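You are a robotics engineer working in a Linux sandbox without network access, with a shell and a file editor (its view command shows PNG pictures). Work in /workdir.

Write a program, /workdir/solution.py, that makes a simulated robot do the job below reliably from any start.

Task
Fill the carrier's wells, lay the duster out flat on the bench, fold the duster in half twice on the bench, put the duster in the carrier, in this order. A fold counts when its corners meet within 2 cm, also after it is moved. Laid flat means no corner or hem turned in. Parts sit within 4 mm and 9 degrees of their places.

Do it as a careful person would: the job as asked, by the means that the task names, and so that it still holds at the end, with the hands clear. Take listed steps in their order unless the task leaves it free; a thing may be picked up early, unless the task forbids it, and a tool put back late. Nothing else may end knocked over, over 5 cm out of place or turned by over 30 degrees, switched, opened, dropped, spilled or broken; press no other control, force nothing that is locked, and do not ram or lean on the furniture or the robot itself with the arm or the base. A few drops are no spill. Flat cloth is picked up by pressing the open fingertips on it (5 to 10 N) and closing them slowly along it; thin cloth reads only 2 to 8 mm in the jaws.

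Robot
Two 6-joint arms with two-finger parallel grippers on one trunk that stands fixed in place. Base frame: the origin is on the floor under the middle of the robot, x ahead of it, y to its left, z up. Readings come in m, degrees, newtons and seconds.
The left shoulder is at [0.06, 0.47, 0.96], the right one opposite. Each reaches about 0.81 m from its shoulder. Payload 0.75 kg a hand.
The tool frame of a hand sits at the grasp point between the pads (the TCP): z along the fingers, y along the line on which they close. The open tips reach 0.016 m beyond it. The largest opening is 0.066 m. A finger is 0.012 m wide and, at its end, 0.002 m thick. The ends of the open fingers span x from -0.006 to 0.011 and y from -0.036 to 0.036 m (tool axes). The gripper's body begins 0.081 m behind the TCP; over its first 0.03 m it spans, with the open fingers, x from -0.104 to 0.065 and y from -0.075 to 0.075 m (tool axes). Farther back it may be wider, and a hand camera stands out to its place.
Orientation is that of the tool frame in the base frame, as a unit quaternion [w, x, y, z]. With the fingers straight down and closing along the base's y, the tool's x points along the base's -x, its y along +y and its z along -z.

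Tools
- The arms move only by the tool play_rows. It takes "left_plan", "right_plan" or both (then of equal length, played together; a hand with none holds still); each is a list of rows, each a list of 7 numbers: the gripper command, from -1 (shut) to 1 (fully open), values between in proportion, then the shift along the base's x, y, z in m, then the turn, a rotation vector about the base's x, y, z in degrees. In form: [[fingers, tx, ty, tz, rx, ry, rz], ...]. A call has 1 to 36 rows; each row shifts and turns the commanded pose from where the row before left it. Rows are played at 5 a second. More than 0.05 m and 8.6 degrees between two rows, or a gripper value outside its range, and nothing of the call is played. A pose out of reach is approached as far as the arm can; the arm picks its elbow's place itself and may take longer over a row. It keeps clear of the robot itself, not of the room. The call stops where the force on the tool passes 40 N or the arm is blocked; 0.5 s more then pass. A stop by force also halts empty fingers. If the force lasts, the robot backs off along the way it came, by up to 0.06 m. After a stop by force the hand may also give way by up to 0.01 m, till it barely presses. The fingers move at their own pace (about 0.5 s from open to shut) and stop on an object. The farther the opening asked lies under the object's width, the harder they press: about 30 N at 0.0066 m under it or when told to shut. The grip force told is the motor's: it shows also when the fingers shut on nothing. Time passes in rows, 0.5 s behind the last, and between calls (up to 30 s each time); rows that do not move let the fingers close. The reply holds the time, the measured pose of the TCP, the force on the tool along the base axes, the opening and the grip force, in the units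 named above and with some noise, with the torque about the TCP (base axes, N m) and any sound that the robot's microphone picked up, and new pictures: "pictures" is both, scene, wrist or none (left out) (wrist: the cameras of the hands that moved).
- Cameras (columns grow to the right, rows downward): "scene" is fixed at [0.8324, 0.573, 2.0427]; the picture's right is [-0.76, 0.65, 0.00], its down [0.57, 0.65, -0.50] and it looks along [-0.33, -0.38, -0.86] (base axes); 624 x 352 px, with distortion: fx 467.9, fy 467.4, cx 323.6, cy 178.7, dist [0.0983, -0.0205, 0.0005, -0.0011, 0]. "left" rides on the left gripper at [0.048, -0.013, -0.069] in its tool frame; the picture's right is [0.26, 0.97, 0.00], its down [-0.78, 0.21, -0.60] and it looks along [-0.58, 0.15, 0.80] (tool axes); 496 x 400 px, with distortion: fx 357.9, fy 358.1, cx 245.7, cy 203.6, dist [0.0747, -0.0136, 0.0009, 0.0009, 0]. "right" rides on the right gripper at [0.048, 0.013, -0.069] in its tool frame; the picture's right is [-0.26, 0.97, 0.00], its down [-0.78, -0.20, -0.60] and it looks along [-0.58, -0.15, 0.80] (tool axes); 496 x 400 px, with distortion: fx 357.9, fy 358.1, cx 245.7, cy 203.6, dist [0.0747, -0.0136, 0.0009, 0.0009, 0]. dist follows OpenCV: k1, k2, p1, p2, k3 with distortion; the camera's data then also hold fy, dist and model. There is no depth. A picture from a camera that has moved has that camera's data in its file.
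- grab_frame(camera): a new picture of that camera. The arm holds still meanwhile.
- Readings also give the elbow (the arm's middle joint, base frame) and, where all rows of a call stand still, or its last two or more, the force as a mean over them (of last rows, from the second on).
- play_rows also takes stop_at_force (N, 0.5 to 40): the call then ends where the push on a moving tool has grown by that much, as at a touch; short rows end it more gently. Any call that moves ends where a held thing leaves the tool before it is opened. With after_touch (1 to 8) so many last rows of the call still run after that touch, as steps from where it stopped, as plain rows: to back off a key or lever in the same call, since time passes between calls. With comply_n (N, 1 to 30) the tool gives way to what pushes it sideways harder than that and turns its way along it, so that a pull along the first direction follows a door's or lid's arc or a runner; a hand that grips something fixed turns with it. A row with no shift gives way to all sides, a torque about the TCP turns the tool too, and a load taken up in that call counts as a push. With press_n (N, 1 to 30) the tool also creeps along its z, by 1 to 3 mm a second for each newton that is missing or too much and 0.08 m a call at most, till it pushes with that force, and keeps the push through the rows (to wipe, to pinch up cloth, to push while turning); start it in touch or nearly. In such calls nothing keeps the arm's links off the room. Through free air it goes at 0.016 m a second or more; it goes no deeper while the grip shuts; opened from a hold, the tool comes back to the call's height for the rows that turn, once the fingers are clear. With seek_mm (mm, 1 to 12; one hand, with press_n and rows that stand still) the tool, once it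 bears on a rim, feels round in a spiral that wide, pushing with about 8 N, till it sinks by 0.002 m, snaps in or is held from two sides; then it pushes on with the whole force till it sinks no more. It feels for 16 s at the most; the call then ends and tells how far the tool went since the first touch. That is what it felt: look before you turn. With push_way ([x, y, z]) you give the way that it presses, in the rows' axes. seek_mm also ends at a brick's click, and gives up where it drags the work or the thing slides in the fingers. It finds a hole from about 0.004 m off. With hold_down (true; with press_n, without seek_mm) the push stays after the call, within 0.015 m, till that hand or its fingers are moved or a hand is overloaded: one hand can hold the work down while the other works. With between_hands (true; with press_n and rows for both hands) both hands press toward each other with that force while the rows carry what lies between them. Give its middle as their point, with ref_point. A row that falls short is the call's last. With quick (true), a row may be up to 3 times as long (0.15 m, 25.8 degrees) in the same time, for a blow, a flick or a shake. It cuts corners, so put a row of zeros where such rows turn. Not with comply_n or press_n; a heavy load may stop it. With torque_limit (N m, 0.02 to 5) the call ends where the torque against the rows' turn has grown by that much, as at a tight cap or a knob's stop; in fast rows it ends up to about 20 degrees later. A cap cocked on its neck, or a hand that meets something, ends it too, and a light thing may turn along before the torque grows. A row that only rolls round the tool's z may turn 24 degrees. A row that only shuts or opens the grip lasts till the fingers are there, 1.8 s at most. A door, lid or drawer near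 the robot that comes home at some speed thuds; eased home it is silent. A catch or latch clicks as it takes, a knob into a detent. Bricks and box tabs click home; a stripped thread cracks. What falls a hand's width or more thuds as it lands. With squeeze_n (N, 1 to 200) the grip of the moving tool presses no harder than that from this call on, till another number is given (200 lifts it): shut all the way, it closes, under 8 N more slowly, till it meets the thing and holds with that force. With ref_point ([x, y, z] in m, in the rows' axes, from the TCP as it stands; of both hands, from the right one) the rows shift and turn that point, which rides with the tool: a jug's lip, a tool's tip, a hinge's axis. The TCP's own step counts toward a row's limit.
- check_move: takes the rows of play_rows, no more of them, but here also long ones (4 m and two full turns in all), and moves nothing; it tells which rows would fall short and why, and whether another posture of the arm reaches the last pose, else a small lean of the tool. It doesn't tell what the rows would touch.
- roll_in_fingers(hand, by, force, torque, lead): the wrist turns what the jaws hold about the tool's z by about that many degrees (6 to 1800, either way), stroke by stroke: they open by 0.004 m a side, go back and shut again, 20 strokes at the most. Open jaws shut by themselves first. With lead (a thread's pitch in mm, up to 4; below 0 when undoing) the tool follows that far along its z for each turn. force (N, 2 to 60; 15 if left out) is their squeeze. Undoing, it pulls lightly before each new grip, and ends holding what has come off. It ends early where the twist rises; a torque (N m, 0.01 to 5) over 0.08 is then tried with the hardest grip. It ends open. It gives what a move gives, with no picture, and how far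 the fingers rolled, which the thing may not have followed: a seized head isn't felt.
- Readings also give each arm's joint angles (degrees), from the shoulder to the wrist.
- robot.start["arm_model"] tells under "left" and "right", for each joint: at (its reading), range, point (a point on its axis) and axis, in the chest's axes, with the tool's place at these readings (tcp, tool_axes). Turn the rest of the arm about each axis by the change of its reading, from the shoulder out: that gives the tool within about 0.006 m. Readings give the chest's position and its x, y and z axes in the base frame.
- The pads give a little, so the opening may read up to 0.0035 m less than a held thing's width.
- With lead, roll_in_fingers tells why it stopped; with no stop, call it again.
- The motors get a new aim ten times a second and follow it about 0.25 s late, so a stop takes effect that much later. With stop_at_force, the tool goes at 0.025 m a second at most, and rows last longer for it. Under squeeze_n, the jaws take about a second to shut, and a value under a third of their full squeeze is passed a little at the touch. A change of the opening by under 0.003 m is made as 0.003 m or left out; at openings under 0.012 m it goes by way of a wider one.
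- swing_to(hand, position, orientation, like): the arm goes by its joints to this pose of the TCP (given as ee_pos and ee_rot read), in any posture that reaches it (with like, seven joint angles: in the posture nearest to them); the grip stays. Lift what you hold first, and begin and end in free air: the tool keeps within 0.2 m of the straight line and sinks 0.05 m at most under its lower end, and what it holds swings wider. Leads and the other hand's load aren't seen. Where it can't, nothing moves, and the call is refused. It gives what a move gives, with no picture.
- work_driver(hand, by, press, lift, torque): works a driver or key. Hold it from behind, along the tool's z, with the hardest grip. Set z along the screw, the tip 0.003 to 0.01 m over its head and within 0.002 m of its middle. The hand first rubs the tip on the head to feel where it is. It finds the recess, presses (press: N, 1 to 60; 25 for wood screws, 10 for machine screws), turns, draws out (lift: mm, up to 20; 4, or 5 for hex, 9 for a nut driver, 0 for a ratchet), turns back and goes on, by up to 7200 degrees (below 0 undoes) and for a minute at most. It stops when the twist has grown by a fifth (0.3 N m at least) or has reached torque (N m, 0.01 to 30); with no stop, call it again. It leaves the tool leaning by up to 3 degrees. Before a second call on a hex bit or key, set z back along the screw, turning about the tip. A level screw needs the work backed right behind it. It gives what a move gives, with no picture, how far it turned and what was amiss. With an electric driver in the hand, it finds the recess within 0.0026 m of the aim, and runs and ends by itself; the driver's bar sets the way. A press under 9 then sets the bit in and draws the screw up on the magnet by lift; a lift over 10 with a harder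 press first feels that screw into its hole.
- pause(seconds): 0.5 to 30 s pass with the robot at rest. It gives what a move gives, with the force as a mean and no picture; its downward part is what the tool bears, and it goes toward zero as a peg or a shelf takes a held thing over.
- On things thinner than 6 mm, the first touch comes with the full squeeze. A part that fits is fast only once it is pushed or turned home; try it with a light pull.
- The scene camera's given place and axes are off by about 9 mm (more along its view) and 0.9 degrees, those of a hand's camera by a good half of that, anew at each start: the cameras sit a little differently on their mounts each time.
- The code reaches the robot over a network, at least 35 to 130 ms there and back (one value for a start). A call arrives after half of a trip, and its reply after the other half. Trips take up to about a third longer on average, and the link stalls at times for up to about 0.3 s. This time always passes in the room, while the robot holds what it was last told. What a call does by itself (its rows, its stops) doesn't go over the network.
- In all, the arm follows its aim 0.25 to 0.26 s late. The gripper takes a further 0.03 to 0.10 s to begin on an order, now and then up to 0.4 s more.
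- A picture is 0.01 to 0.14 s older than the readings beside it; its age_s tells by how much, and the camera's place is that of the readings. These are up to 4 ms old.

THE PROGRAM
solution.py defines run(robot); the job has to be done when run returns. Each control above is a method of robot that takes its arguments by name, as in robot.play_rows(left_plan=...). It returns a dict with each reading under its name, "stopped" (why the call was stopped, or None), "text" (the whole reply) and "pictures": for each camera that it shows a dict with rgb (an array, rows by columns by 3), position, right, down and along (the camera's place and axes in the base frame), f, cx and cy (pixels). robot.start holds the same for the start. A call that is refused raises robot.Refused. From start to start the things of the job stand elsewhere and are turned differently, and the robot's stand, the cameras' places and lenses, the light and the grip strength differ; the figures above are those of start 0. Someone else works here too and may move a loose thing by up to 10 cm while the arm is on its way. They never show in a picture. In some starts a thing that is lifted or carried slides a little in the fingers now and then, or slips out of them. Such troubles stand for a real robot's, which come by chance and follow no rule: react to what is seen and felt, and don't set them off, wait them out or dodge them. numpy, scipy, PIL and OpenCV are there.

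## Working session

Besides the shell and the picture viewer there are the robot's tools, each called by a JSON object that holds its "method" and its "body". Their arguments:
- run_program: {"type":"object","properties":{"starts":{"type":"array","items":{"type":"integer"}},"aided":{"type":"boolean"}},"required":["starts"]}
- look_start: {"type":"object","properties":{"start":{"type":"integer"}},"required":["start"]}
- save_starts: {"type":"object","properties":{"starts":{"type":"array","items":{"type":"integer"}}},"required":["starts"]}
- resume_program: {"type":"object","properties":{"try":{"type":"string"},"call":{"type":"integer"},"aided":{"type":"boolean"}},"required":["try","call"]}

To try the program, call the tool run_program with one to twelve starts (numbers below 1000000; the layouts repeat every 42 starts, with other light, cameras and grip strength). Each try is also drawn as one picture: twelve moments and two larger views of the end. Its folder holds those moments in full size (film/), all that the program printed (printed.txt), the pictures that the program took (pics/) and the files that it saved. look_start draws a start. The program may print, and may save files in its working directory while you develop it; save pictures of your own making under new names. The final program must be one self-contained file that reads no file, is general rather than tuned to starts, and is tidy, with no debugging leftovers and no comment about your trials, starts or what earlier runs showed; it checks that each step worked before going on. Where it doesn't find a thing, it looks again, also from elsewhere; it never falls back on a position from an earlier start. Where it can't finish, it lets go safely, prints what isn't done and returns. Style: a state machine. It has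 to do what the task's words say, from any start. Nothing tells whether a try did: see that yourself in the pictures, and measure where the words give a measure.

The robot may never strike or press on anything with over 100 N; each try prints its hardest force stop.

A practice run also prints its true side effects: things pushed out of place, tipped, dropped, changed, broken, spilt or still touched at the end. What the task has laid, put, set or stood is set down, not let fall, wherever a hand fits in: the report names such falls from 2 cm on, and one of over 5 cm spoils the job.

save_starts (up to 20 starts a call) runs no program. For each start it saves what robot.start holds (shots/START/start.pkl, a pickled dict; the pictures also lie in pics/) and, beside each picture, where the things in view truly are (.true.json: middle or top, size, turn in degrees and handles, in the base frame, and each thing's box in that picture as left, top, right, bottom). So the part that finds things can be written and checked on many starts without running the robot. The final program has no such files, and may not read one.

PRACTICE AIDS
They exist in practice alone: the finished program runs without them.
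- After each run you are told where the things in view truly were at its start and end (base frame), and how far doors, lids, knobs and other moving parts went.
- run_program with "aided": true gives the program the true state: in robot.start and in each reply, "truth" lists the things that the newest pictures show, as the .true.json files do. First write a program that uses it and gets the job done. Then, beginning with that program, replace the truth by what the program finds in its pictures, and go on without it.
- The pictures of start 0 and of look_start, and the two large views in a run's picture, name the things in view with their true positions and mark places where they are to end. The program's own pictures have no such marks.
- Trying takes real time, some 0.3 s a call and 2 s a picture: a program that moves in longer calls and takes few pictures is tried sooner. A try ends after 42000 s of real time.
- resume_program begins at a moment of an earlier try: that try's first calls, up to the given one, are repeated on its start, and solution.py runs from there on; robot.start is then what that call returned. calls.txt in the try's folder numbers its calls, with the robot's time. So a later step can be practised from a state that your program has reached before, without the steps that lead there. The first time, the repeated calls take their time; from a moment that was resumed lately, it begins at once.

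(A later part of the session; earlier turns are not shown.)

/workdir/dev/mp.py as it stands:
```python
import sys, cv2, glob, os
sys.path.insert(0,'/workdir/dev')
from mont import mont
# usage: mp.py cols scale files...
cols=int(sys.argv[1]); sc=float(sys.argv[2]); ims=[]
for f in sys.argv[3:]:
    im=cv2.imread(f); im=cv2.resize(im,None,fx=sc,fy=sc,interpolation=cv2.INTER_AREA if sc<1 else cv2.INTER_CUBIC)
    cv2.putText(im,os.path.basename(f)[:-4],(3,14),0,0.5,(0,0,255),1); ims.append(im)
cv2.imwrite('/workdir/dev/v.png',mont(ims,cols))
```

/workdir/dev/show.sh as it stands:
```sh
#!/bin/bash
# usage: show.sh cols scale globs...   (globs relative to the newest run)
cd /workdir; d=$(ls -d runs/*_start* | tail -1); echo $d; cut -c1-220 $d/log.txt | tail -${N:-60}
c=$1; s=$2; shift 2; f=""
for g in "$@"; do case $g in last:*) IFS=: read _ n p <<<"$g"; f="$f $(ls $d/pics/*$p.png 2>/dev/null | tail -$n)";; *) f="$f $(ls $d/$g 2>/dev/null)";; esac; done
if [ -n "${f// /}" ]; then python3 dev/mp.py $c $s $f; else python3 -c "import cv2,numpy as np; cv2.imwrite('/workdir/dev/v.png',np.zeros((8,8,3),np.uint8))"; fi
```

```bash
cd /workdir; dev/show.sh 5 0.55 'top_*.png' last:8:left
```

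```text
runs/039_start1
[0.3267 0.2912 0.74  ] [ 0.2887 -0.0348  0.74  ] [0.4907 0.2772 0.74  ] [ 0.4487 -0.0628  0.74  ]
reach True 0.6419797201989973
down [0.411  0.299  0.7401] [-5.55  2.45  8.24]
slid [0.4128 0.261  0.7406] [-1.8  7.   7.8]
slid #159 open 0.49 top 0.761 own [[0.335, 0.295, 0.748], [0.297, -0.025, 0.753], [0.294, -0.029, 0.747], [0.334, 0.297, 0.745]] {}
shut #162 t=281.0 tip [0.4015 0.242  0.7668] F [ 3.84 -0.07 -1.18] w 0.0 None
shut #164 open 0.49 top 0.768 own [[0.344, 0.294, 0.746], [0.297, -0.025, 0.753], [0.294, -0.029, 0.747], [0.335, 0.296, 0.745]] {}
dragged #165 t=284.0 tip [0.4241 0.3827 0.8212] F [-0.3  0.  -3.4] w 0.0 None
dragged #166 open 0.51 top 0.761 own [[0.329, 0.295, 0.75], [0.297, -0.025, 0.753], [0.294, -0.029, 0.747], [0.326, 0.297, 0.741]] {}
CHECKPOINT drag_1 167
[ 0.295 -0.031  0.74 ] [ 0.443 -0.055  0.74 ]
yaw -7.366668372911931 -9.211026540816652
[True, True, True, False]
over #172 open 0.51 top 0.761 own [[0.329, 0.295, 0.75], [0.297, -0.025, 0.753], [0.294, -0.029, 0.747], [0.326, 0.297, 0.741]] {}
False 1.1117383124270404
   #174 ['left hand out of reach, approached as far as the arm can: row 1 (row 1: joint 2 at its end (1 is at the shoulder); short by 0.008 m and 1.0 degrees)']
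down #175 open 0.51 top 0.761 own [[0.329, 0.295, 0.75], [0.297, -0.025, 0.753], [0.294, -0.029, 0.747], [0.326, 0.297, 0.741]] {}
down #175 t=297.8 tip [0.3534 0.0328 0.7891] F [-4.2  8.4  0.2] w 0.0 None
open #178 open 0.51 top 0.761 own [[0.329, 0.295, 0.75], [0.297, -0.025, 0.753], [0.294, -0.029, 0.747], [0.326, 0.297, 0.741]] {}
   #180 ['left hand out of reach, approached as far as the arm can: row 2 (row 2: joint 2 at its end (1 is at the shoulder); short by 0.007 m and 1.0 degrees)']
2 area 0.0566 #187 open 0.51 top 0.758 own [[0.329, 0.296, 0.749], [0.297, -0.028, 0.748], [0.294, -0.03, 0.747], [0.326, 0.297, 0.741]] {}
[0.326 0.328 0.004 0.009 0.326 0.329]
CHECKPOINT fold2_1 187
```

View /workdir/dev/v.png

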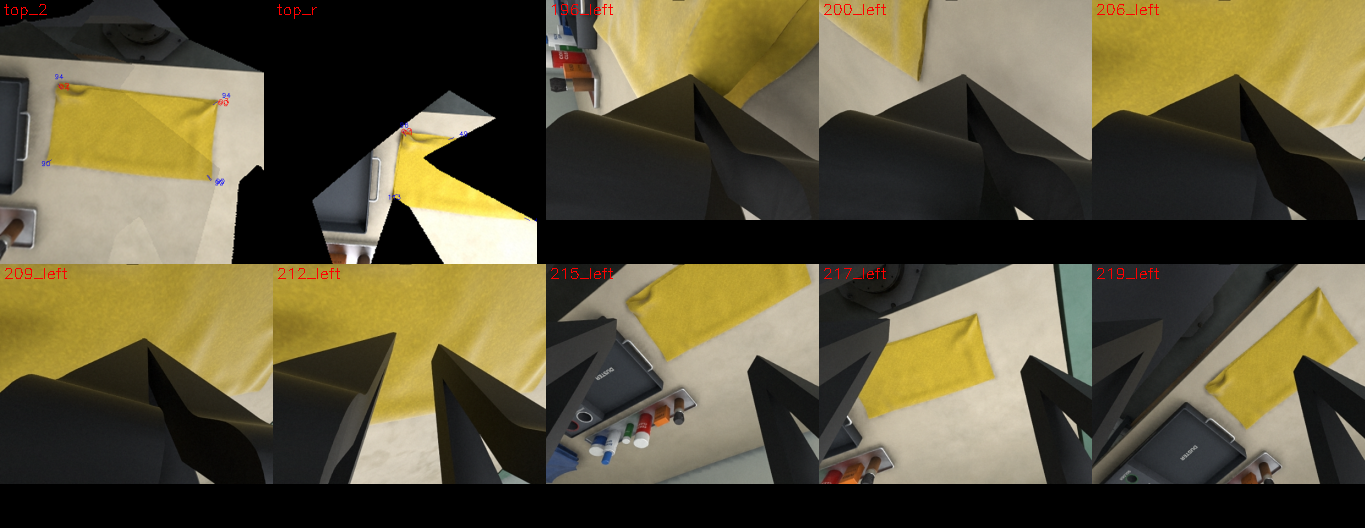

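```bash
cd /workdir; ls; ls dev ck; wc -l dev/*.py; cat dev/a_core.py
```

```text
ck
dev
pics
runs
shots
solution.py
start0
ck:
cal_0.pkl
cal_1.pkl
cal_34.pkl
drag_1.pkl
fold1_1.pkl
fold1b_1.pkl
fold2_1.pkl
hang1.pkl
hang_1.pkl
hold1_1.pkl
k1.pkl
k1_1.pkl
k2.pkl
k2_1.pkl
k3.pkl
k3_1.pkl
k4.pkl
k4_1.pkl
k5_1.pkl
k6_1.pkl
kite_1.pkl
lay1_1.pkl
two_1.pkl
variant

dev:
__pycache__
a_core.py
cal.pkl
cal2.pkl
crop.py
d_setup.py
devutil.py
e_cloth.py
f_flat.py
geo.py
lib0.py
m0.png
m1.png
m2.png
m3.png
mont.py
mp.py
rings.py
show.sh
t1.py
t10.py
t11.py
t12.py
t13.py
t14.py
t2.py
t3.py
t4.py
t5.py
t6.py
t7.py
t8.py
t9.py
tab.py
v.png
x_cloth.py
x_cloth_old.py
  651 dev/a_core.py
    7 dev/crop.py
   74 dev/d_setup.py
   39 dev/devutil.py
  153 dev/e_cloth.py
  104 dev/f_flat.py
   28 dev/geo.py
   34 dev/lib0.py
   17 dev/mont.py
    9 dev/mp.py
   84 dev/rings.py
   10 dev/t1.py
   14 dev/t10.py
   21 dev/t11.py
    8 dev/t12.py
   23 dev/t13.py
   18 dev/t14.py
   15 dev/t2.py
   33 dev/t3.py
   49 dev/t4.py
   30 dev/t5.py
   32 dev/t6.py
   24 dev/t7.py
   53 dev/t8.py
   41 dev/t9.py
   20 dev/tab.py
   66 dev/x_cloth.py
   76 dev/x_cloth_old.py
 1733 total
import cv2
import numpy as np
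from scipy import ndimage
from scipy.optimize import least_squares
from scipy.spatial.transform import Rotation

BENCH = 0.740       # height of the bench's top
UP = np.array([0.0, 0.0, 1.0])
OPENING = 0.066     # of the fully open fingers
TIP = np.array([0.003, 0.0, 0.016])     # middle of the fingertips, in the tool frame


class Setback(Exception):
    """A step did not work out."""


# ---------------------------------------------------------------- geometry

def turn(vector):
    """Rotation matrix of a rotation vector (radians)."""
    return cv2.Rodrigues(np.asarray(vector, float))[0]


def turn_of(matrix):
    """Rotation vector (radians) of a rotation matrix."""
    return Rotation.from_matrix(matrix).as_rotvec()


def spin(degrees):
    return turn(UP * np.radians(degrees))


def pose(rotation=None, position=(0, 0, 0)):
    frame = np.eye(4)
    if rotation is not None:
        frame[:3, :3] = rotation
    frame[:3, 3] = position
    return frame


def shifted(frame, shift):
    return pose(frame[:3, :3], frame[:3, 3] + shift)


def nudged(frame, step):
    """The frame turned about its own origin by step[:3] and shifted by step[3:]."""
    return pose(turn(step[:3]) @ frame[:3, :3], frame[:3, 3] + step[3:])


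def gap(frame, goal):
    """The step with which nudged() takes frame to goal."""
    return np.r_[turn_of(goal[:3, :3] @ frame[:3, :3].T), goal[:3, 3] - frame[:3, 3]]


def apply(frame, points):
    return np.asarray(points, float) @ frame[:3, :3].T + frame[:3, 3]


def inverse(frame):
    return pose(frame[:3, :3].T, -frame[:3, :3].T @ frame[:3, 3])


def length(vector):
    return np.linalg.norm(vector, axis=-1)


def unit(vector):
    return vector / np.maximum(length(vector), 1e-12)[..., None]


def bearing(vector):
    return np.degrees(np.arctan2(vector[1], vector[0]))


def way(degrees):
    return spin(degrees)[:, 0]


def wrap(degrees, period=360):
    return (degrees + period / 2) % period - period / 2


def at_height(point, height):
    return np.array([point[0], point[1], height])


def hand(yaw, lean=0.0, toward=None):
    """Fingers down with the camera looking along yaw; then the tips lean toward a bearing."""
    axis = np.cross(way(yaw if toward is None else toward), UP)
    return turn(axis * np.radians(lean)) @ spin(yaw) @ np.diag([-1.0, 1.0, -1.0])


def holding(rotation, point, local=TIP):
    """The tool pose that brings a point of the tool to a point in the room."""
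    return pose(rotation, np.asarray(point, float) - rotation @ local)


def between(first, last, count):
    step = gap(first, last)
    return [nudged(first, step * (i + 1) / count) for i in range(count)]


def soften(errors, scale):
    """Errors whose squares make a robust cost."""
    return np.sign(errors) * np.sqrt(np.log1p((errors / scale) ** 2)) * scale


# ---------------------------------------------------------------- pictures

class View:
    """A picture with its lens and the place it was taken from."""

    def __init__(self, picture):
        self.rgb = np.asarray(picture["rgb"], np.float32)
        u, _, vt = np.linalg.svd(np.array([picture[k] for k in ("right", "down", "along")], float).T)
        self.told = self.pose = pose(u @ vt, picture["position"])
        self.focal = np.array([picture["f"], picture.get("fy", picture["f"])], float)
        self.centre = np.array([picture["cx"], picture["cy"]], float)
        self.dist = np.array(picture.get("dist", np.zeros(5)), float)
        self.size = np.array(self.rgb.shape[1::-1])
        self.clear = np.ones(self.rgb.shape[:2], bool)      # not hidden by the fingers
        self.joints = self.tool = None

    @property
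    def eye(self):
        return self.pose[:3, 3]

    def pixels(self, points, camera=None):
        local = apply(inverse(self.pose if camera is None else camera), points)
        x, y = np.moveaxis(local[..., :2] / np.maximum(local[..., 2:], 1e-3), -1, 0)
        k1, k2, p1, p2, k3 = self.dist
        r2 = np.minimum(x * x + y * y, 2.0)
        k = 1 + r2 * (k1 + r2 * (k2 + r2 * k3))
        bent = [x * k + 2 * p1 * x * y + p2 * (r2 + 2 * x * x), y * k + p1 * (r2 + 2 * y * y) + 2 * p2 * x * y]
        return np.clip(np.stack(bent, -1) * self.focal + self.centre, -1e4, 1e4)

    def rays(self, pixels):
        """Directions of pixels in the camera's frame."""
        lens = np.array([[self.focal[0], 0, self.centre[0]], [0, self.focal[1], self.centre[1]], [0, 0, 1]])
        flat = cv2.undistortPoints(np.asarray(pixels, float).reshape(-1, 1, 2), lens, self.dist).reshape(-1, 2)
        return np.c_[flat, np.ones(len(flat))]

    def on_level(self, pixels, height):
        rays = self.rays(pixels) @ self.pose[:3, :3].T
        return self.eye + rays * ((height - self.eye[2]) / np.minimum(rays[:, 2], -1e-3))[:, None]

    def sees(self, pixels):
        inside = ((pixels >= 2) & (pixels <= self.size - 3)).all(-1)
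        index = np.clip(np.rint(pixels), 0, self.size - 1).astype(int)
        return inside & self.clear[index[..., 1], index[..., 0]]


def sample(image, pixels):
    return ndimage.map_coordinates(image, [pixels[..., 1], pixels[..., 0]], order=1, mode="nearest")


def blur(image, sigma):
    return cv2.GaussianBlur(image, (0, 0), sigma)


def peaks(scores):
    """Place (fractional index) and height of each row's highest score."""
    rows, best = np.arange(len(scores)), scores[:, 1:-1].argmax(1) + 1
    a, b, c = scores[rows, best - 1], scores[rows, best], scores[rows, best + 1]
    return best + np.clip(0.5 * (a - c) / np.minimum(a - 2 * b + c, -1e-6), -1, 1), b


class Grid:
    """A level raster over the bench; rows run along x, columns along y."""

    def __init__(self, low, high, step):
        self.low, self.step = np.array(low[:2], float), step
        self.shape = tuple(np.ceil((np.array(high[:2]) - self.low) / step).astype(int))

    def points(self, height):
        cells = np.moveaxis(np.indices(self.shape), 0, -1)
        return np.concatenate([self.place(cells), np.full(self.shape + (1,), height)], -1)

    def place(self, cells):
        return self.low + np.asarray(cells) * self.step

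    def cells(self, points):
        return (np.asarray(points)[..., :2] - self.low) / self.step

    def unwarp(self, view, image, height):
        """The image as seen from straight above, and where the view covers it."""
        pixels = view.pixels(self.points(height)).astype(np.float32)
        flat = cv2.remap(image, pixels[..., 0], pixels[..., 1], cv2.INTER_LINEAR, borderMode=cv2.BORDER_REPLICATE)
        return flat, view.sees(pixels)


# ---------------------------------------------------------------- the fingers in a hand's picture

def finger_corners(width):
    """Near and far corner of each fingertip, in the tool frame."""
    return np.array([[x, side * width / 2, 0.016] for side in (1, -1) for x in (0.0089, -0.0016)])


def finger_edges(width):
    """For each finger its near side, its end and its far side, as (from, to) in the tool frame."""
    corners, edges = finger_corners(width).reshape(2, 2, 3), []
    for side, (near, far) in zip((1, -1), corners):
        edges += [(near, near + 0.024 * np.array([0.222, 0.37 * side, -1])), (near, far),
                  (far, far + 0.03 * np.array([-0.313, 0.075 * side, -1]))]
    return np.array(edges)


def hide_fingers(view, width):
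    hidden = np.zeros(view.clear.shape, np.uint8)
    camera = inverse(view.tool) @ view.pose
    for near, _, far in finger_edges(width).reshape(2, 3, 2, 3):
        tips, sides = view.pixels(np.array([near, far]), camera).transpose(1, 0, 2)
        ends = tips + 900 * unit(sides - tips)
        outline = np.array([ends[0], tips[0], tips[1], ends[1]]).astype(np.int32)
        cv2.fillPoly(hidden, [outline], 1)
    view.clear = cv2.dilate(hidden, np.ones((7, 7), np.uint8)) == 0


def find_fingertips(view, mount, width):
    """Rays to the four corners of the fingertips, or None where the background hides them."""
    light = blur(view.rgb.mean(2), 0.8)
    edges = finger_edges(width)
    points = edges[:, :1] + np.linspace(0.12, 0.88, 12)[None, :, None] * (edges[:, 1:] - edges[:, :1])

    def outline(step):
        pixels = view.pixels(points, nudged(mount, step))
        normals = unit(pixels[:, -1] - pixels[:, 0])[:, ::-1] * [1, -1]
        inside = pixels.reshape(2, -1, 2).mean(1).repeat(3, 0)
        normals *= np.sign(((pixels.mean(1) - inside) * normals).sum(1))[:, None]
        return pixels.reshape(-1, 2), normals.repeat(12, 0)

    step = np.zeros(6)
    for span in (45, 25, 12, 6, 4):
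        pixels, normals = outline(step)
        offsets = np.arange(-span - 1, span + 1.01, 0.5)
        values = sample(light, pixels[:, None] + offsets[None, :, None] * normals[:, None])
        index, rise = peaks(values[:, 4:] - values[:, :-4])
        found, good = pixels + (index * 0.5 - span)[:, None] * normals, rise > 12

        def misfit(trial):
            guess, across = outline(trial)
            errors = ((guess - found) * across).sum(1) * good
            return np.r_[soften(errors, span / 5) / 0.5, trial[:3] / 0.015, trial[3:] / 0.006]
        step = least_squares(misfit, step, method="lm").x
    lines = []
    for edge, usable in zip(found.reshape(6, 12, 2), good.reshape(6, 12)):
        if usable.sum() < 8:
            return None
        rays = view.rays(edge[usable])
        dx, dy, x, y = cv2.fitLine(np.float32(rays[:, :2] * 400), cv2.DIST_HUBER, 0.3, 1e-3, 1e-3).ravel()
        lines.append(np.array([-dy, dx, (dy * x - dx * y) / 400]))
        if np.median(abs(rays @ lines[-1])) > 0.001:
            return None
    rays = np.array([np.cross(lines[i], lines[i + 1]) for i in (0, 1, 3, 4)])
    rays /= rays[:, 2:]
    fitted = apply(inverse(nudged(mount, step)), finger_corners(width))
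    return rays if abs(fitted / fitted[:, 2:] - rays).max() < 0.007 else None


# ---------------------------------------------------------------- the carrier

DECK = 0.025        # height of the wells' deck over the bench
FLOOR = 0.004       # of the wells' and the compartment's floor
WELLS = {           # in the carrier's frame: middle, half sizes of the painted ring, weights of its colour
    "screen spray": ((0.073, -0.079), (0.0211, 0), (0.2, 0.2, 0.2)),
    "contact cleaner": ((0.073, -0.1414), (0.0238, 0), (1, -0.5, -0.5)),
    "dusting brush": ((0.004, -0.079), (0.0172, 0), (1, 0, -1)),
    "heat paste": ((0.004, -0.1414), (0.0273, 0), (-1, 0, 1)),
    "solder dispenser": ((-0.065, -0.079), (0.0148, 0), (-0.6, 1, -0.4)),
    "fuse pack": ((-0.065, -0.1414), (0.0136, 0.0234), (0.5, 0, -0.5)),
}
WELLS_MIDDLE = np.array([0.004, -0.110, DECK])
COMPARTMENT = np.array([0.0, 0.065, FLOOR])


def carrier_at(x, y, yaw):
    return pose(turn(UP * yaw), (x, y, BENCH))


def well_ring(name):
    """Points along a well's ring and their outward normals, in the carrier's frame."""
    middle, (a, b), _ = WELLS[name]
    if b:
        long, short = np.linspace(-0.8, 0.8, 12), np.linspace(-0.7, 0.7, 8)
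        points = np.r_[np.c_[np.full(12, a), long * b], np.c_[short * a, np.full(8, b)]]
        normals = np.r_[np.tile([1.0, 0], (12, 1)), np.tile([0, 1.0], (8, 1))]
        points, normals = np.r_[points, -points], np.r_[normals, -normals]
    else:
        angles = np.arange(40) * np.pi / 20
        normals = np.c_[np.cos(angles), np.sin(angles)]
        points = a * normals
    return np.c_[points + middle, np.full(40, DECK)], np.c_[normals, np.zeros(40)]


def ring_colour(view, name):
    return view.rgb @ np.float32(WELLS[name][2])


def search_carrier(view, low, high, yaws):
    """The carrier's frame, as it seems in this view, where the pattern of the rings fits best."""
    grid = Grid(low, high, 0.002)
    ridges = {}
    for name in WELLS:
        flat, seen = grid.unwarp(view, ring_colour(view, name), BENCH + DECK)
        ridge = blur(flat, 0.8) - blur(flat, 2.0)
        ridges[name] = np.clip(ridge, -2.5, 2.5) * seen
    best, found = -np.inf, None
    for scale in (0.9, 0.95, 1.0, 1.05, 1.1):
        def response(name, yaw):
            kernel = np.zeros((37, 37), np.float32)
            ring = (well_ring(name)[0] - [*WELLS[name][0], DECK]) @ spin(yaw).T * scale / grid.step
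            np.add.at(kernel, tuple(np.rint(ring[:, :2] + 18).astype(int).T), 1 / len(ring))
            return cv2.filter2D(ridges[name], -1, kernel, borderType=cv2.BORDER_CONSTANT)
        discs = {name: cv2.dilate(response(name, 0), np.ones((3, 3))) for name in WELLS if not WELLS[name][1][1]}
        for yaw in yaws:
            total = 0
            for name, (middle, _, _) in WELLS.items():
                scores = discs[name] if name in discs else cv2.dilate(response(name, yaw), np.ones((3, 3)))
                offset = spin(yaw)[:2, :2] @ (middle - WELLS_MIDDLE[:2]) * scale / grid.step
                total = total + cv2.warpAffine(scores, np.float32([[1, 0, -offset[1]], [0, 1, -offset[0]]]),
                                               scores.shape[::-1])
            total = blur(total, 1.0)
            if total.max() > best:
                best, found = total.max(), (scale, yaw, np.unravel_index(total.argmax(), total.shape))
    scale, yaw, cell = found
    middle = view.eye + (at_height(grid.place(cell), BENCH + DECK) - view.eye) / scale
    return holding(spin(yaw), middle, WELLS_MIDDLE), best


def fit_rings(view, carrier, spans=(0.008, 0.004, 0.002, 0.0015), trust=(0.1, 0.05)):
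    """The camera's pose in the carrier's frame, its weight matrix and how many ring points agree."""
    prior = camera = inverse(carrier) @ view.pose
    colours = {name: blur(ring_colour(view, name), 0.8) for name in WELLS}
    fine, side = 0.00025, 12
    for span in spans:
        marks, normals, rays = [], [], []
        offsets = np.arange(-span - side * fine, span + (side + 0.5) * fine, fine)
        for name in WELLS:
            points, outward = well_ring(name)
< truncated lines 441-446 >
...ees(pixels).all(1) & (height > max(4, 0.35 * np.percentile(height, 80)))
            if good.any():
                marks.append(points[good])
                normals.append(outward[good])
                rays.append(view.rays(view.pixels(points + (index * fine - span)[:, None] * outward, camera)[good]))
        if sum(map(len, marks)) < 30:
            return None, None, 0
        marks, normals, rays = np.vstack(marks), np.vstack(normals), np.vstack(rays)

        def errors(step):
            trial = nudged(camera, step)
            sight = rays @ trial[:3, :3].T
            run = (DECK - trial[2, 3]) / sight[:, 2]
            return ((trial[:3, 3] + sight * run[:, None] - marks) * normals).sum(1) / run * view.focal[0]

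        def misfit(step):
            return np.r_[soften(errors(step), span * 300) / 0.25, gap(prior, nudged(camera, step)) / np.repeat(trust, 3)]
        fit = least_squares(misfit, np.zeros(6), method="lm")
        agreeing = int((abs(errors(fit.x)) < 0.7).sum())
        camera = nudged(camera, fit.x)
    spread = np.linalg.inv(fit.jac.T @ fit.jac) + np.diag(np.repeat([0.002, 0.0005], 3) ** 2)
    return camera, np.linalg.cholesky(np.linalg.inv(spread)).T, agreeing


# ---------------------------------------------------------------- the arms

class Arm:
    """One arm: its kinematics, the errors of its readings and the slack in its joints."""

    JOINTS = [0, 1, 3, 4, 5, 6]
    # Unknowns: joint offsets, base shift, camera mount (turn, shift), joint gains.
    SPREAD = np.r_[np.radians([1, 1, 1, 3, 3, 3]), 0.008, 0.008, 0.004, [0.008] * 3, [0.005] * 3, [0.01] * 6]
    TYPICAL = np.radians([0, 10, 95, 0, 70, 0])

    def __init__(self, side, start):
        self.side = side
        model = start["arm_model"][side]
        chest = pose(np.array(start["chest axes"], float).T, start["chest position"])
        self.zero = np.radians(model["at"])[self.JOINTS]
        self.limits = np.radians(model["range"])[self.JOINTS]
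        self.axes = unit(np.array(model["axis"])[self.JOINTS] @ chest[:3, :3].T)
        self.pivots = apply(chest, np.array(model["point"])[self.JOINTS])
        u, _, vt = np.linalg.svd(np.array(model["tool_axes"]).T)
        self.rest = chest @ pose(u @ vt, model["tcp"])
        self.shoulder = self.pivots[1]
        self.span = length(self.pivots[2] - self.pivots[1]) + length(self.pivots[4] - self.pivots[2])
        self.wrist = apply(inverse(self.rest), self.pivots[4])
        self.errors = np.zeros(len(self.SPREAD))
        self.slack = np.zeros(6)
        self.grip = 1.0
        self.read(start)
        self.mount = inverse(self.chain(self.joints)[0]) @ View(start["pictures"][side]).told

    def read(self, reply):
        w, x, y, z = reply[self.side + "_ee_rot"]
        told = pose(Rotation.from_quat([x, y, z, w]).as_matrix(), reply[self.side + "_ee_pos"])
        self.joints = self.solve(told, np.radians(reply[self.side + "_joint angles"])[self.JOINTS])
        self.width = reply[self.side + "_gripper_width"]
        self.force = np.array(reply.get(self.side + "_mean force", reply[self.side + "_ft_force"]))

    def chain(self, joints):
        """The tool's pose at these joint angles, and its Jacobian."""
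        frame, axes, pivots = np.eye(4), np.empty((6, 3)), np.empty((6, 3))
        for i in range(6):
            axes[i], pivots[i] = frame[:3, :3] @ self.axes[i], apply(frame, self.pivots[i])
            rotation = turn(self.axes[i] * (joints[i] - self.zero[i]))
            frame = frame @ pose(rotation, self.pivots[i] - rotation @ self.pivots[i])
        tool = frame @ self.rest
        return tool, np.c_[axes, np.cross(axes, tool[:3, 3] - pivots)].T

    def solve(self, tool, joints):
        for _ in range(25):
            frame, jacobian = self.chain(joints)
            miss = gap(frame, tool)
            if abs(miss).max() < 1e-5:
                break
            step = np.linalg.solve(jacobian.T @ jacobian + 1e-5 * np.eye(6), jacobian.T @ miss)
            joints = joints + step * min(1.0, 0.4 / abs(step).max())
        return joints

    def true_joints(self, joints, errors):
        return joints + errors[:6] + errors[15:] * (joints - self.TYPICAL)

    def tool_at(self, joints, errors=None):
        """Where the tool truly is when the joints read so."""
        errors = self.errors if errors is None else errors
        return shifted(self.chain(self.true_joints(joints, errors))[0], errors[6:9])

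    def joints_for(self, tool, near):
        offsets, gains = self.errors[:6], self.errors[15:]
        joints = self.solve(shifted(tool, -self.errors[6:9]), self.true_joints(near, self.errors))
        return (joints - offsets + gains * self.TYPICAL) / (1 + gains)

    @property
    def tool(self):
        return self.tool_at(self.joints)

    @property
    def tip(self):
        return apply(self.tool, TIP)

    def camera_at(self, view, errors=None):
        errors = self.errors if errors is None else errors
        mount = inverse(self.chain(view.joints)[0]) @ view.told
        return self.tool_at(view.joints, errors) @ nudged(mount, errors[9:15])

    def toward(self, point):
        return bearing(np.asarray(point)[:2] - self.shoulder[:2])

    def stretch(self, tool):
        """How much of its length the arm needs for this pose."""
        return length(apply(tool, self.wrist) - self.errors[6:9] - self.shoulder) / self.span

    def allows(self, joints):
        """Within the joints' ranges, and with the wrist well away from lying straight."""
        margin = np.radians(5)
        return bool((joints > self.limits[:, 0] + margin).all() and (joints < self.limits[:, 1] - margin).all()
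                    and abs(joints[3]) < np.radians(90) and joints[4] > np.radians(12))

    def posture(self, tool):
        """The joint readings for a pose, or None if it is out of reach."""
        if not 0.33 < self.stretch(tool) < 0.975:
            return None
        heading = self.toward(apply(tool, self.wrist)) * self.axes[0][2]
        roll = wrap(self.toward(tool[:3, 3]) - bearing(tool[:3, 1]) + 90) * self.axes[0][2]
        joints = self.joints_for(tool, self.TYPICAL + np.radians([heading, 0, 0, 0, 0, roll]))
        return joints if abs(gap(self.tool_at(joints), tool)).max() < 1e-3 and self.allows(joints) else None

    def reaches(self, tool):
        return self.posture(tool) is not None

    def route(self, first, goal):
        """Poses along the way to a goal: a straight line if the joints can follow it, else by the joints."""
        last = self.posture(goal)
        line, joints = between(self.tool_at(first), goal, 12), [first]
        for tool in line:
            joints.append(self.joints_for(tool, joints[-1]))
        straight = (all(map(self.allows, joints[2:])) and max(map(self.stretch, line)) < 0.985
                    and abs(np.diff(joints, axis=0)).max() < 0.5)
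        if last is None or straight and abs(joints[-1] - last).max() < 0.01:
            return np.array(joints)
        return np.linspace(first, last, 13)

    def aiming(self, rotation, point, distance, spot=(0.0, -0.1)):
        """The tool pose that shows a point, at this distance, between the fingers."""
        mount = nudged(self.mount, self.errors[9:15])
        return holding(rotation, point, apply(mount, distance * unit(np.array([*spot, 1.0]))))

    def friction(self):
        """By how much each joint trails its command; the shoulder's share grows with the reach."""
        reach = length(self.tip[:2] - self.shoulder[:2])
        return np.radians([0.18, 0.25 + 1.15 * reach, 0.4, 0.2, 0.25, 0.2])

    def rows(self, tools, grips):
        """Rows that take the tool through these true poses, allowing for the joints' friction."""
        joints, slack, friction = self.joints, self.slack, self.friction()
        command, rows = self.chain(joints + slack)[0], []
        for tool, grip in zip(tools, grips):
            if tool is not None:
                goal = self.joints_for(tool, joints)
                urge = np.clip((goal - joints) / np.radians(0.08), -1, 1)
                slack = slack + abs(urge) ** 2 * (np.sign(urge) * friction - slack)
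                joints = goal
            step = gap(command, self.chain(joints + slack)[0])
            step /= max(1.0, length(step[:3]) / np.radians(8.5), length(step[3:]) / 0.049)
            command = nudged(command, step)
            rows.append([float(v) for v in (grip, *step[3:], *np.degrees(step[:3]))])
        return rows, (self.joints, joints + slack, slack)

    def catch_up(self, before, aim, slack):
        """After a move: a joint that was dragged along trails by its friction, the others by what is left."""
        friction = self.friction()
        dragged = (self.joints - before) * np.sign(slack) > np.radians(0.15)
        self.slack = np.clip(np.where(dragged, slack, aim - self.joints), -friction, friction)


class Rig:
    """Both arms and the cameras, in true coordinates."""

    def __init__(self, robot):
        self.robot = robot
        self.left, self.right = Arm("left", robot.start), Arm("right", robot.start)
        self.arms = [self.left, self.right]
        self.reply = robot.start

    def other(self, arm):
        return self.left if arm is self.right else self.right

    def take(self, reply):
        self.reply = reply
        for arm in self.arms:
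            arm.read(reply)

    def play(self, paths, grips=None, **options):
        """Play poses (None: stand still) row by row. Returns why it was stopped, or None."""
        count = max(map(len, paths.values()))
        for first in range(0, count, 36):
            plans, aims = {}, {}
            for arm, path in paths.items():
                tools = (list(path) + [None] * count)[:count][first:first + 36]
                orders = np.broadcast_to((grips or {}).get(arm, arm.grip), count)[first:first + 36]
                plans[arm.side + "_plan"], aims[arm] = arm.rows(tools, orders)
                arm.grip = float(orders[-1])
            self.take(self.robot.play_rows(**plans, **options))
            for arm, aim in aims.items():
                arm.catch_up(*aim)
                if "measured one" in (self.reply["stopped"] or ""):
                    arm.slack = np.zeros(6)
            if self.reply["stopped"] or "out of reach" in self.reply["text"]:
                return self.reply["stopped"] or "out of reach"
        return None

    def move(self, goals, speed=0.15, **options):
        """Take each arm along straight lines through its poses, all in step."""
        goals = {arm: way_ if isinstance(way_, list) else [way_] for arm, way_ in goals.items()}
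        paths, joints = {arm: [] for arm in goals}, {arm: arm.joints for arm in goals}
        for leg in zip(*goals.values()):
            routes = {arm: arm.route(joints[arm], goal) for arm, goal in zip(goals, leg)}
            count = 1
            for arm, route in routes.items():
                tools = [arm.tool_at(j) for j in route]
                steps = np.array([gap(a, b) for a, b in zip(tools, tools[1:])])
                need = np.maximum(length(steps[:, 3:]) / min(speed / 5, 0.042), length(steps[:, :3]) / np.radians(7))
                count = max(count, int(np.ceil(need.max() * len(need))))
            for arm, route in routes.items():
                shares = np.arange(1, count + 1) / count * (len(route) - 1)
                along = np.array([np.interp(shares, np.arange(len(route)), column) for column in route.T]).T
                paths[arm] += [arm.tool_at(j) for j in along]
                joints[arm] = route[-1]
        return self.play(paths, **options)

    def settle(self, goals, within=0.001, tries=5):
        """Correct what friction and sag have left."""
        for _ in range(tries):
            misses = [gap(arm.tool, goal) for arm, goal in goals.items()]
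            if all(length(m[3:]) < within and length(m[:3]) < within * 8 for m in misses):
                return
            if self.play({arm: [goal, None] for arm, goal in goals.items()}):
                return

    def set_grip(self, arm, width, **options):
        self.play({arm: [None] * 3}, {arm: np.clip(2 * width / OPENING - 1, -1, 1)}, **options)

    def look(self, arm):
        reply = self.robot.play_rows(**{arm.side + "_plan": [[arm.grip, 0, 0, 0, 0, 0, 0]]}, pictures="wrist")
        self.take(reply)
        view = View(reply["pictures"][arm.side])
        view.joints, view.tool = arm.joints, arm.tool
        view.pose = arm.camera_at(view)
        hide_fingers(view, arm.width)
        return view

    def look_scene(self):
        return View(self.robot.grab_frame(camera="scene")["pictures"]["scene"])


class Calibration:
    """Finds the errors of the arms' readings, and the carrier, from views of its rings."""

    def __init__(self, rig):
        self.rig = rig
        self.sightings, self.fingertips = [], {}
        self.place = None       # x, y and yaw of the carrier

    @property
    def carrier(self):
        return carrier_at(*self.place)

    def add_fingertips(self, arm, view):
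        rays = find_fingertips(view, arm.mount, arm.width)
        if rays is not None:
            self.fingertips[arm] = (rays, arm.width)
            self.solve()
        return rays is not None

    def add_rings(self, arm, view, low, high, yaws):
        seeming, _ = search_carrier(view, low, high, yaws)
        camera, weight, agreeing = fit_rings(view, seeming)
        if agreeing < 100 or length(turn_of((view.pose @ inverse(camera))[:3, :3])[:2]) > np.radians(12):
            return False
        if self.place is None:
            seeming = view.pose @ inverse(camera)
            self.place = np.array([*seeming[:2, 3], np.radians(bearing(seeming[:3, 0]))])
        self.sightings.append((arm, view, camera, weight))
        self.solve()
        return True

    def solve(self):
        arms, count = self.rig.arms, len(Arm.SPREAD)
        before = np.zeros(3) if self.place is None else self.place

        def misfit(unknowns):
            errors = dict(zip(arms, unknowns[3:].reshape(2, count)))
            into = inverse(carrier_at(*unknowns[:3]))
            terms = [unknowns[:3] - before] + [errors[arm] / Arm.SPREAD for arm in arms]
            for arm, view, camera, weight in self.sightings:
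                terms.append(soften(weight @ gap(camera, into @ arm.camera_at(view, errors[arm])), 4))
            for arm, (rays, width) in self.fingertips.items():
                corners = apply(inverse(nudged(arm.mount, errors[arm][9:15])), finger_corners(width))
                terms.append(((corners / corners[:, 2:] - rays)[:, :2] / 0.002).ravel())
            return np.concatenate(terms)
        fit = least_squares(misfit, np.r_[before, arms[0].errors, arms[1].errors], method="lm", xtol=1e-4, ftol=1e-4)
        for arm, errors in zip(arms, fit.x[3:].reshape(2, count)):
            arm.errors = errors
        if self.place is not None:
            self.place = fit.x[:3]
        self.misfit = fit.fun
```

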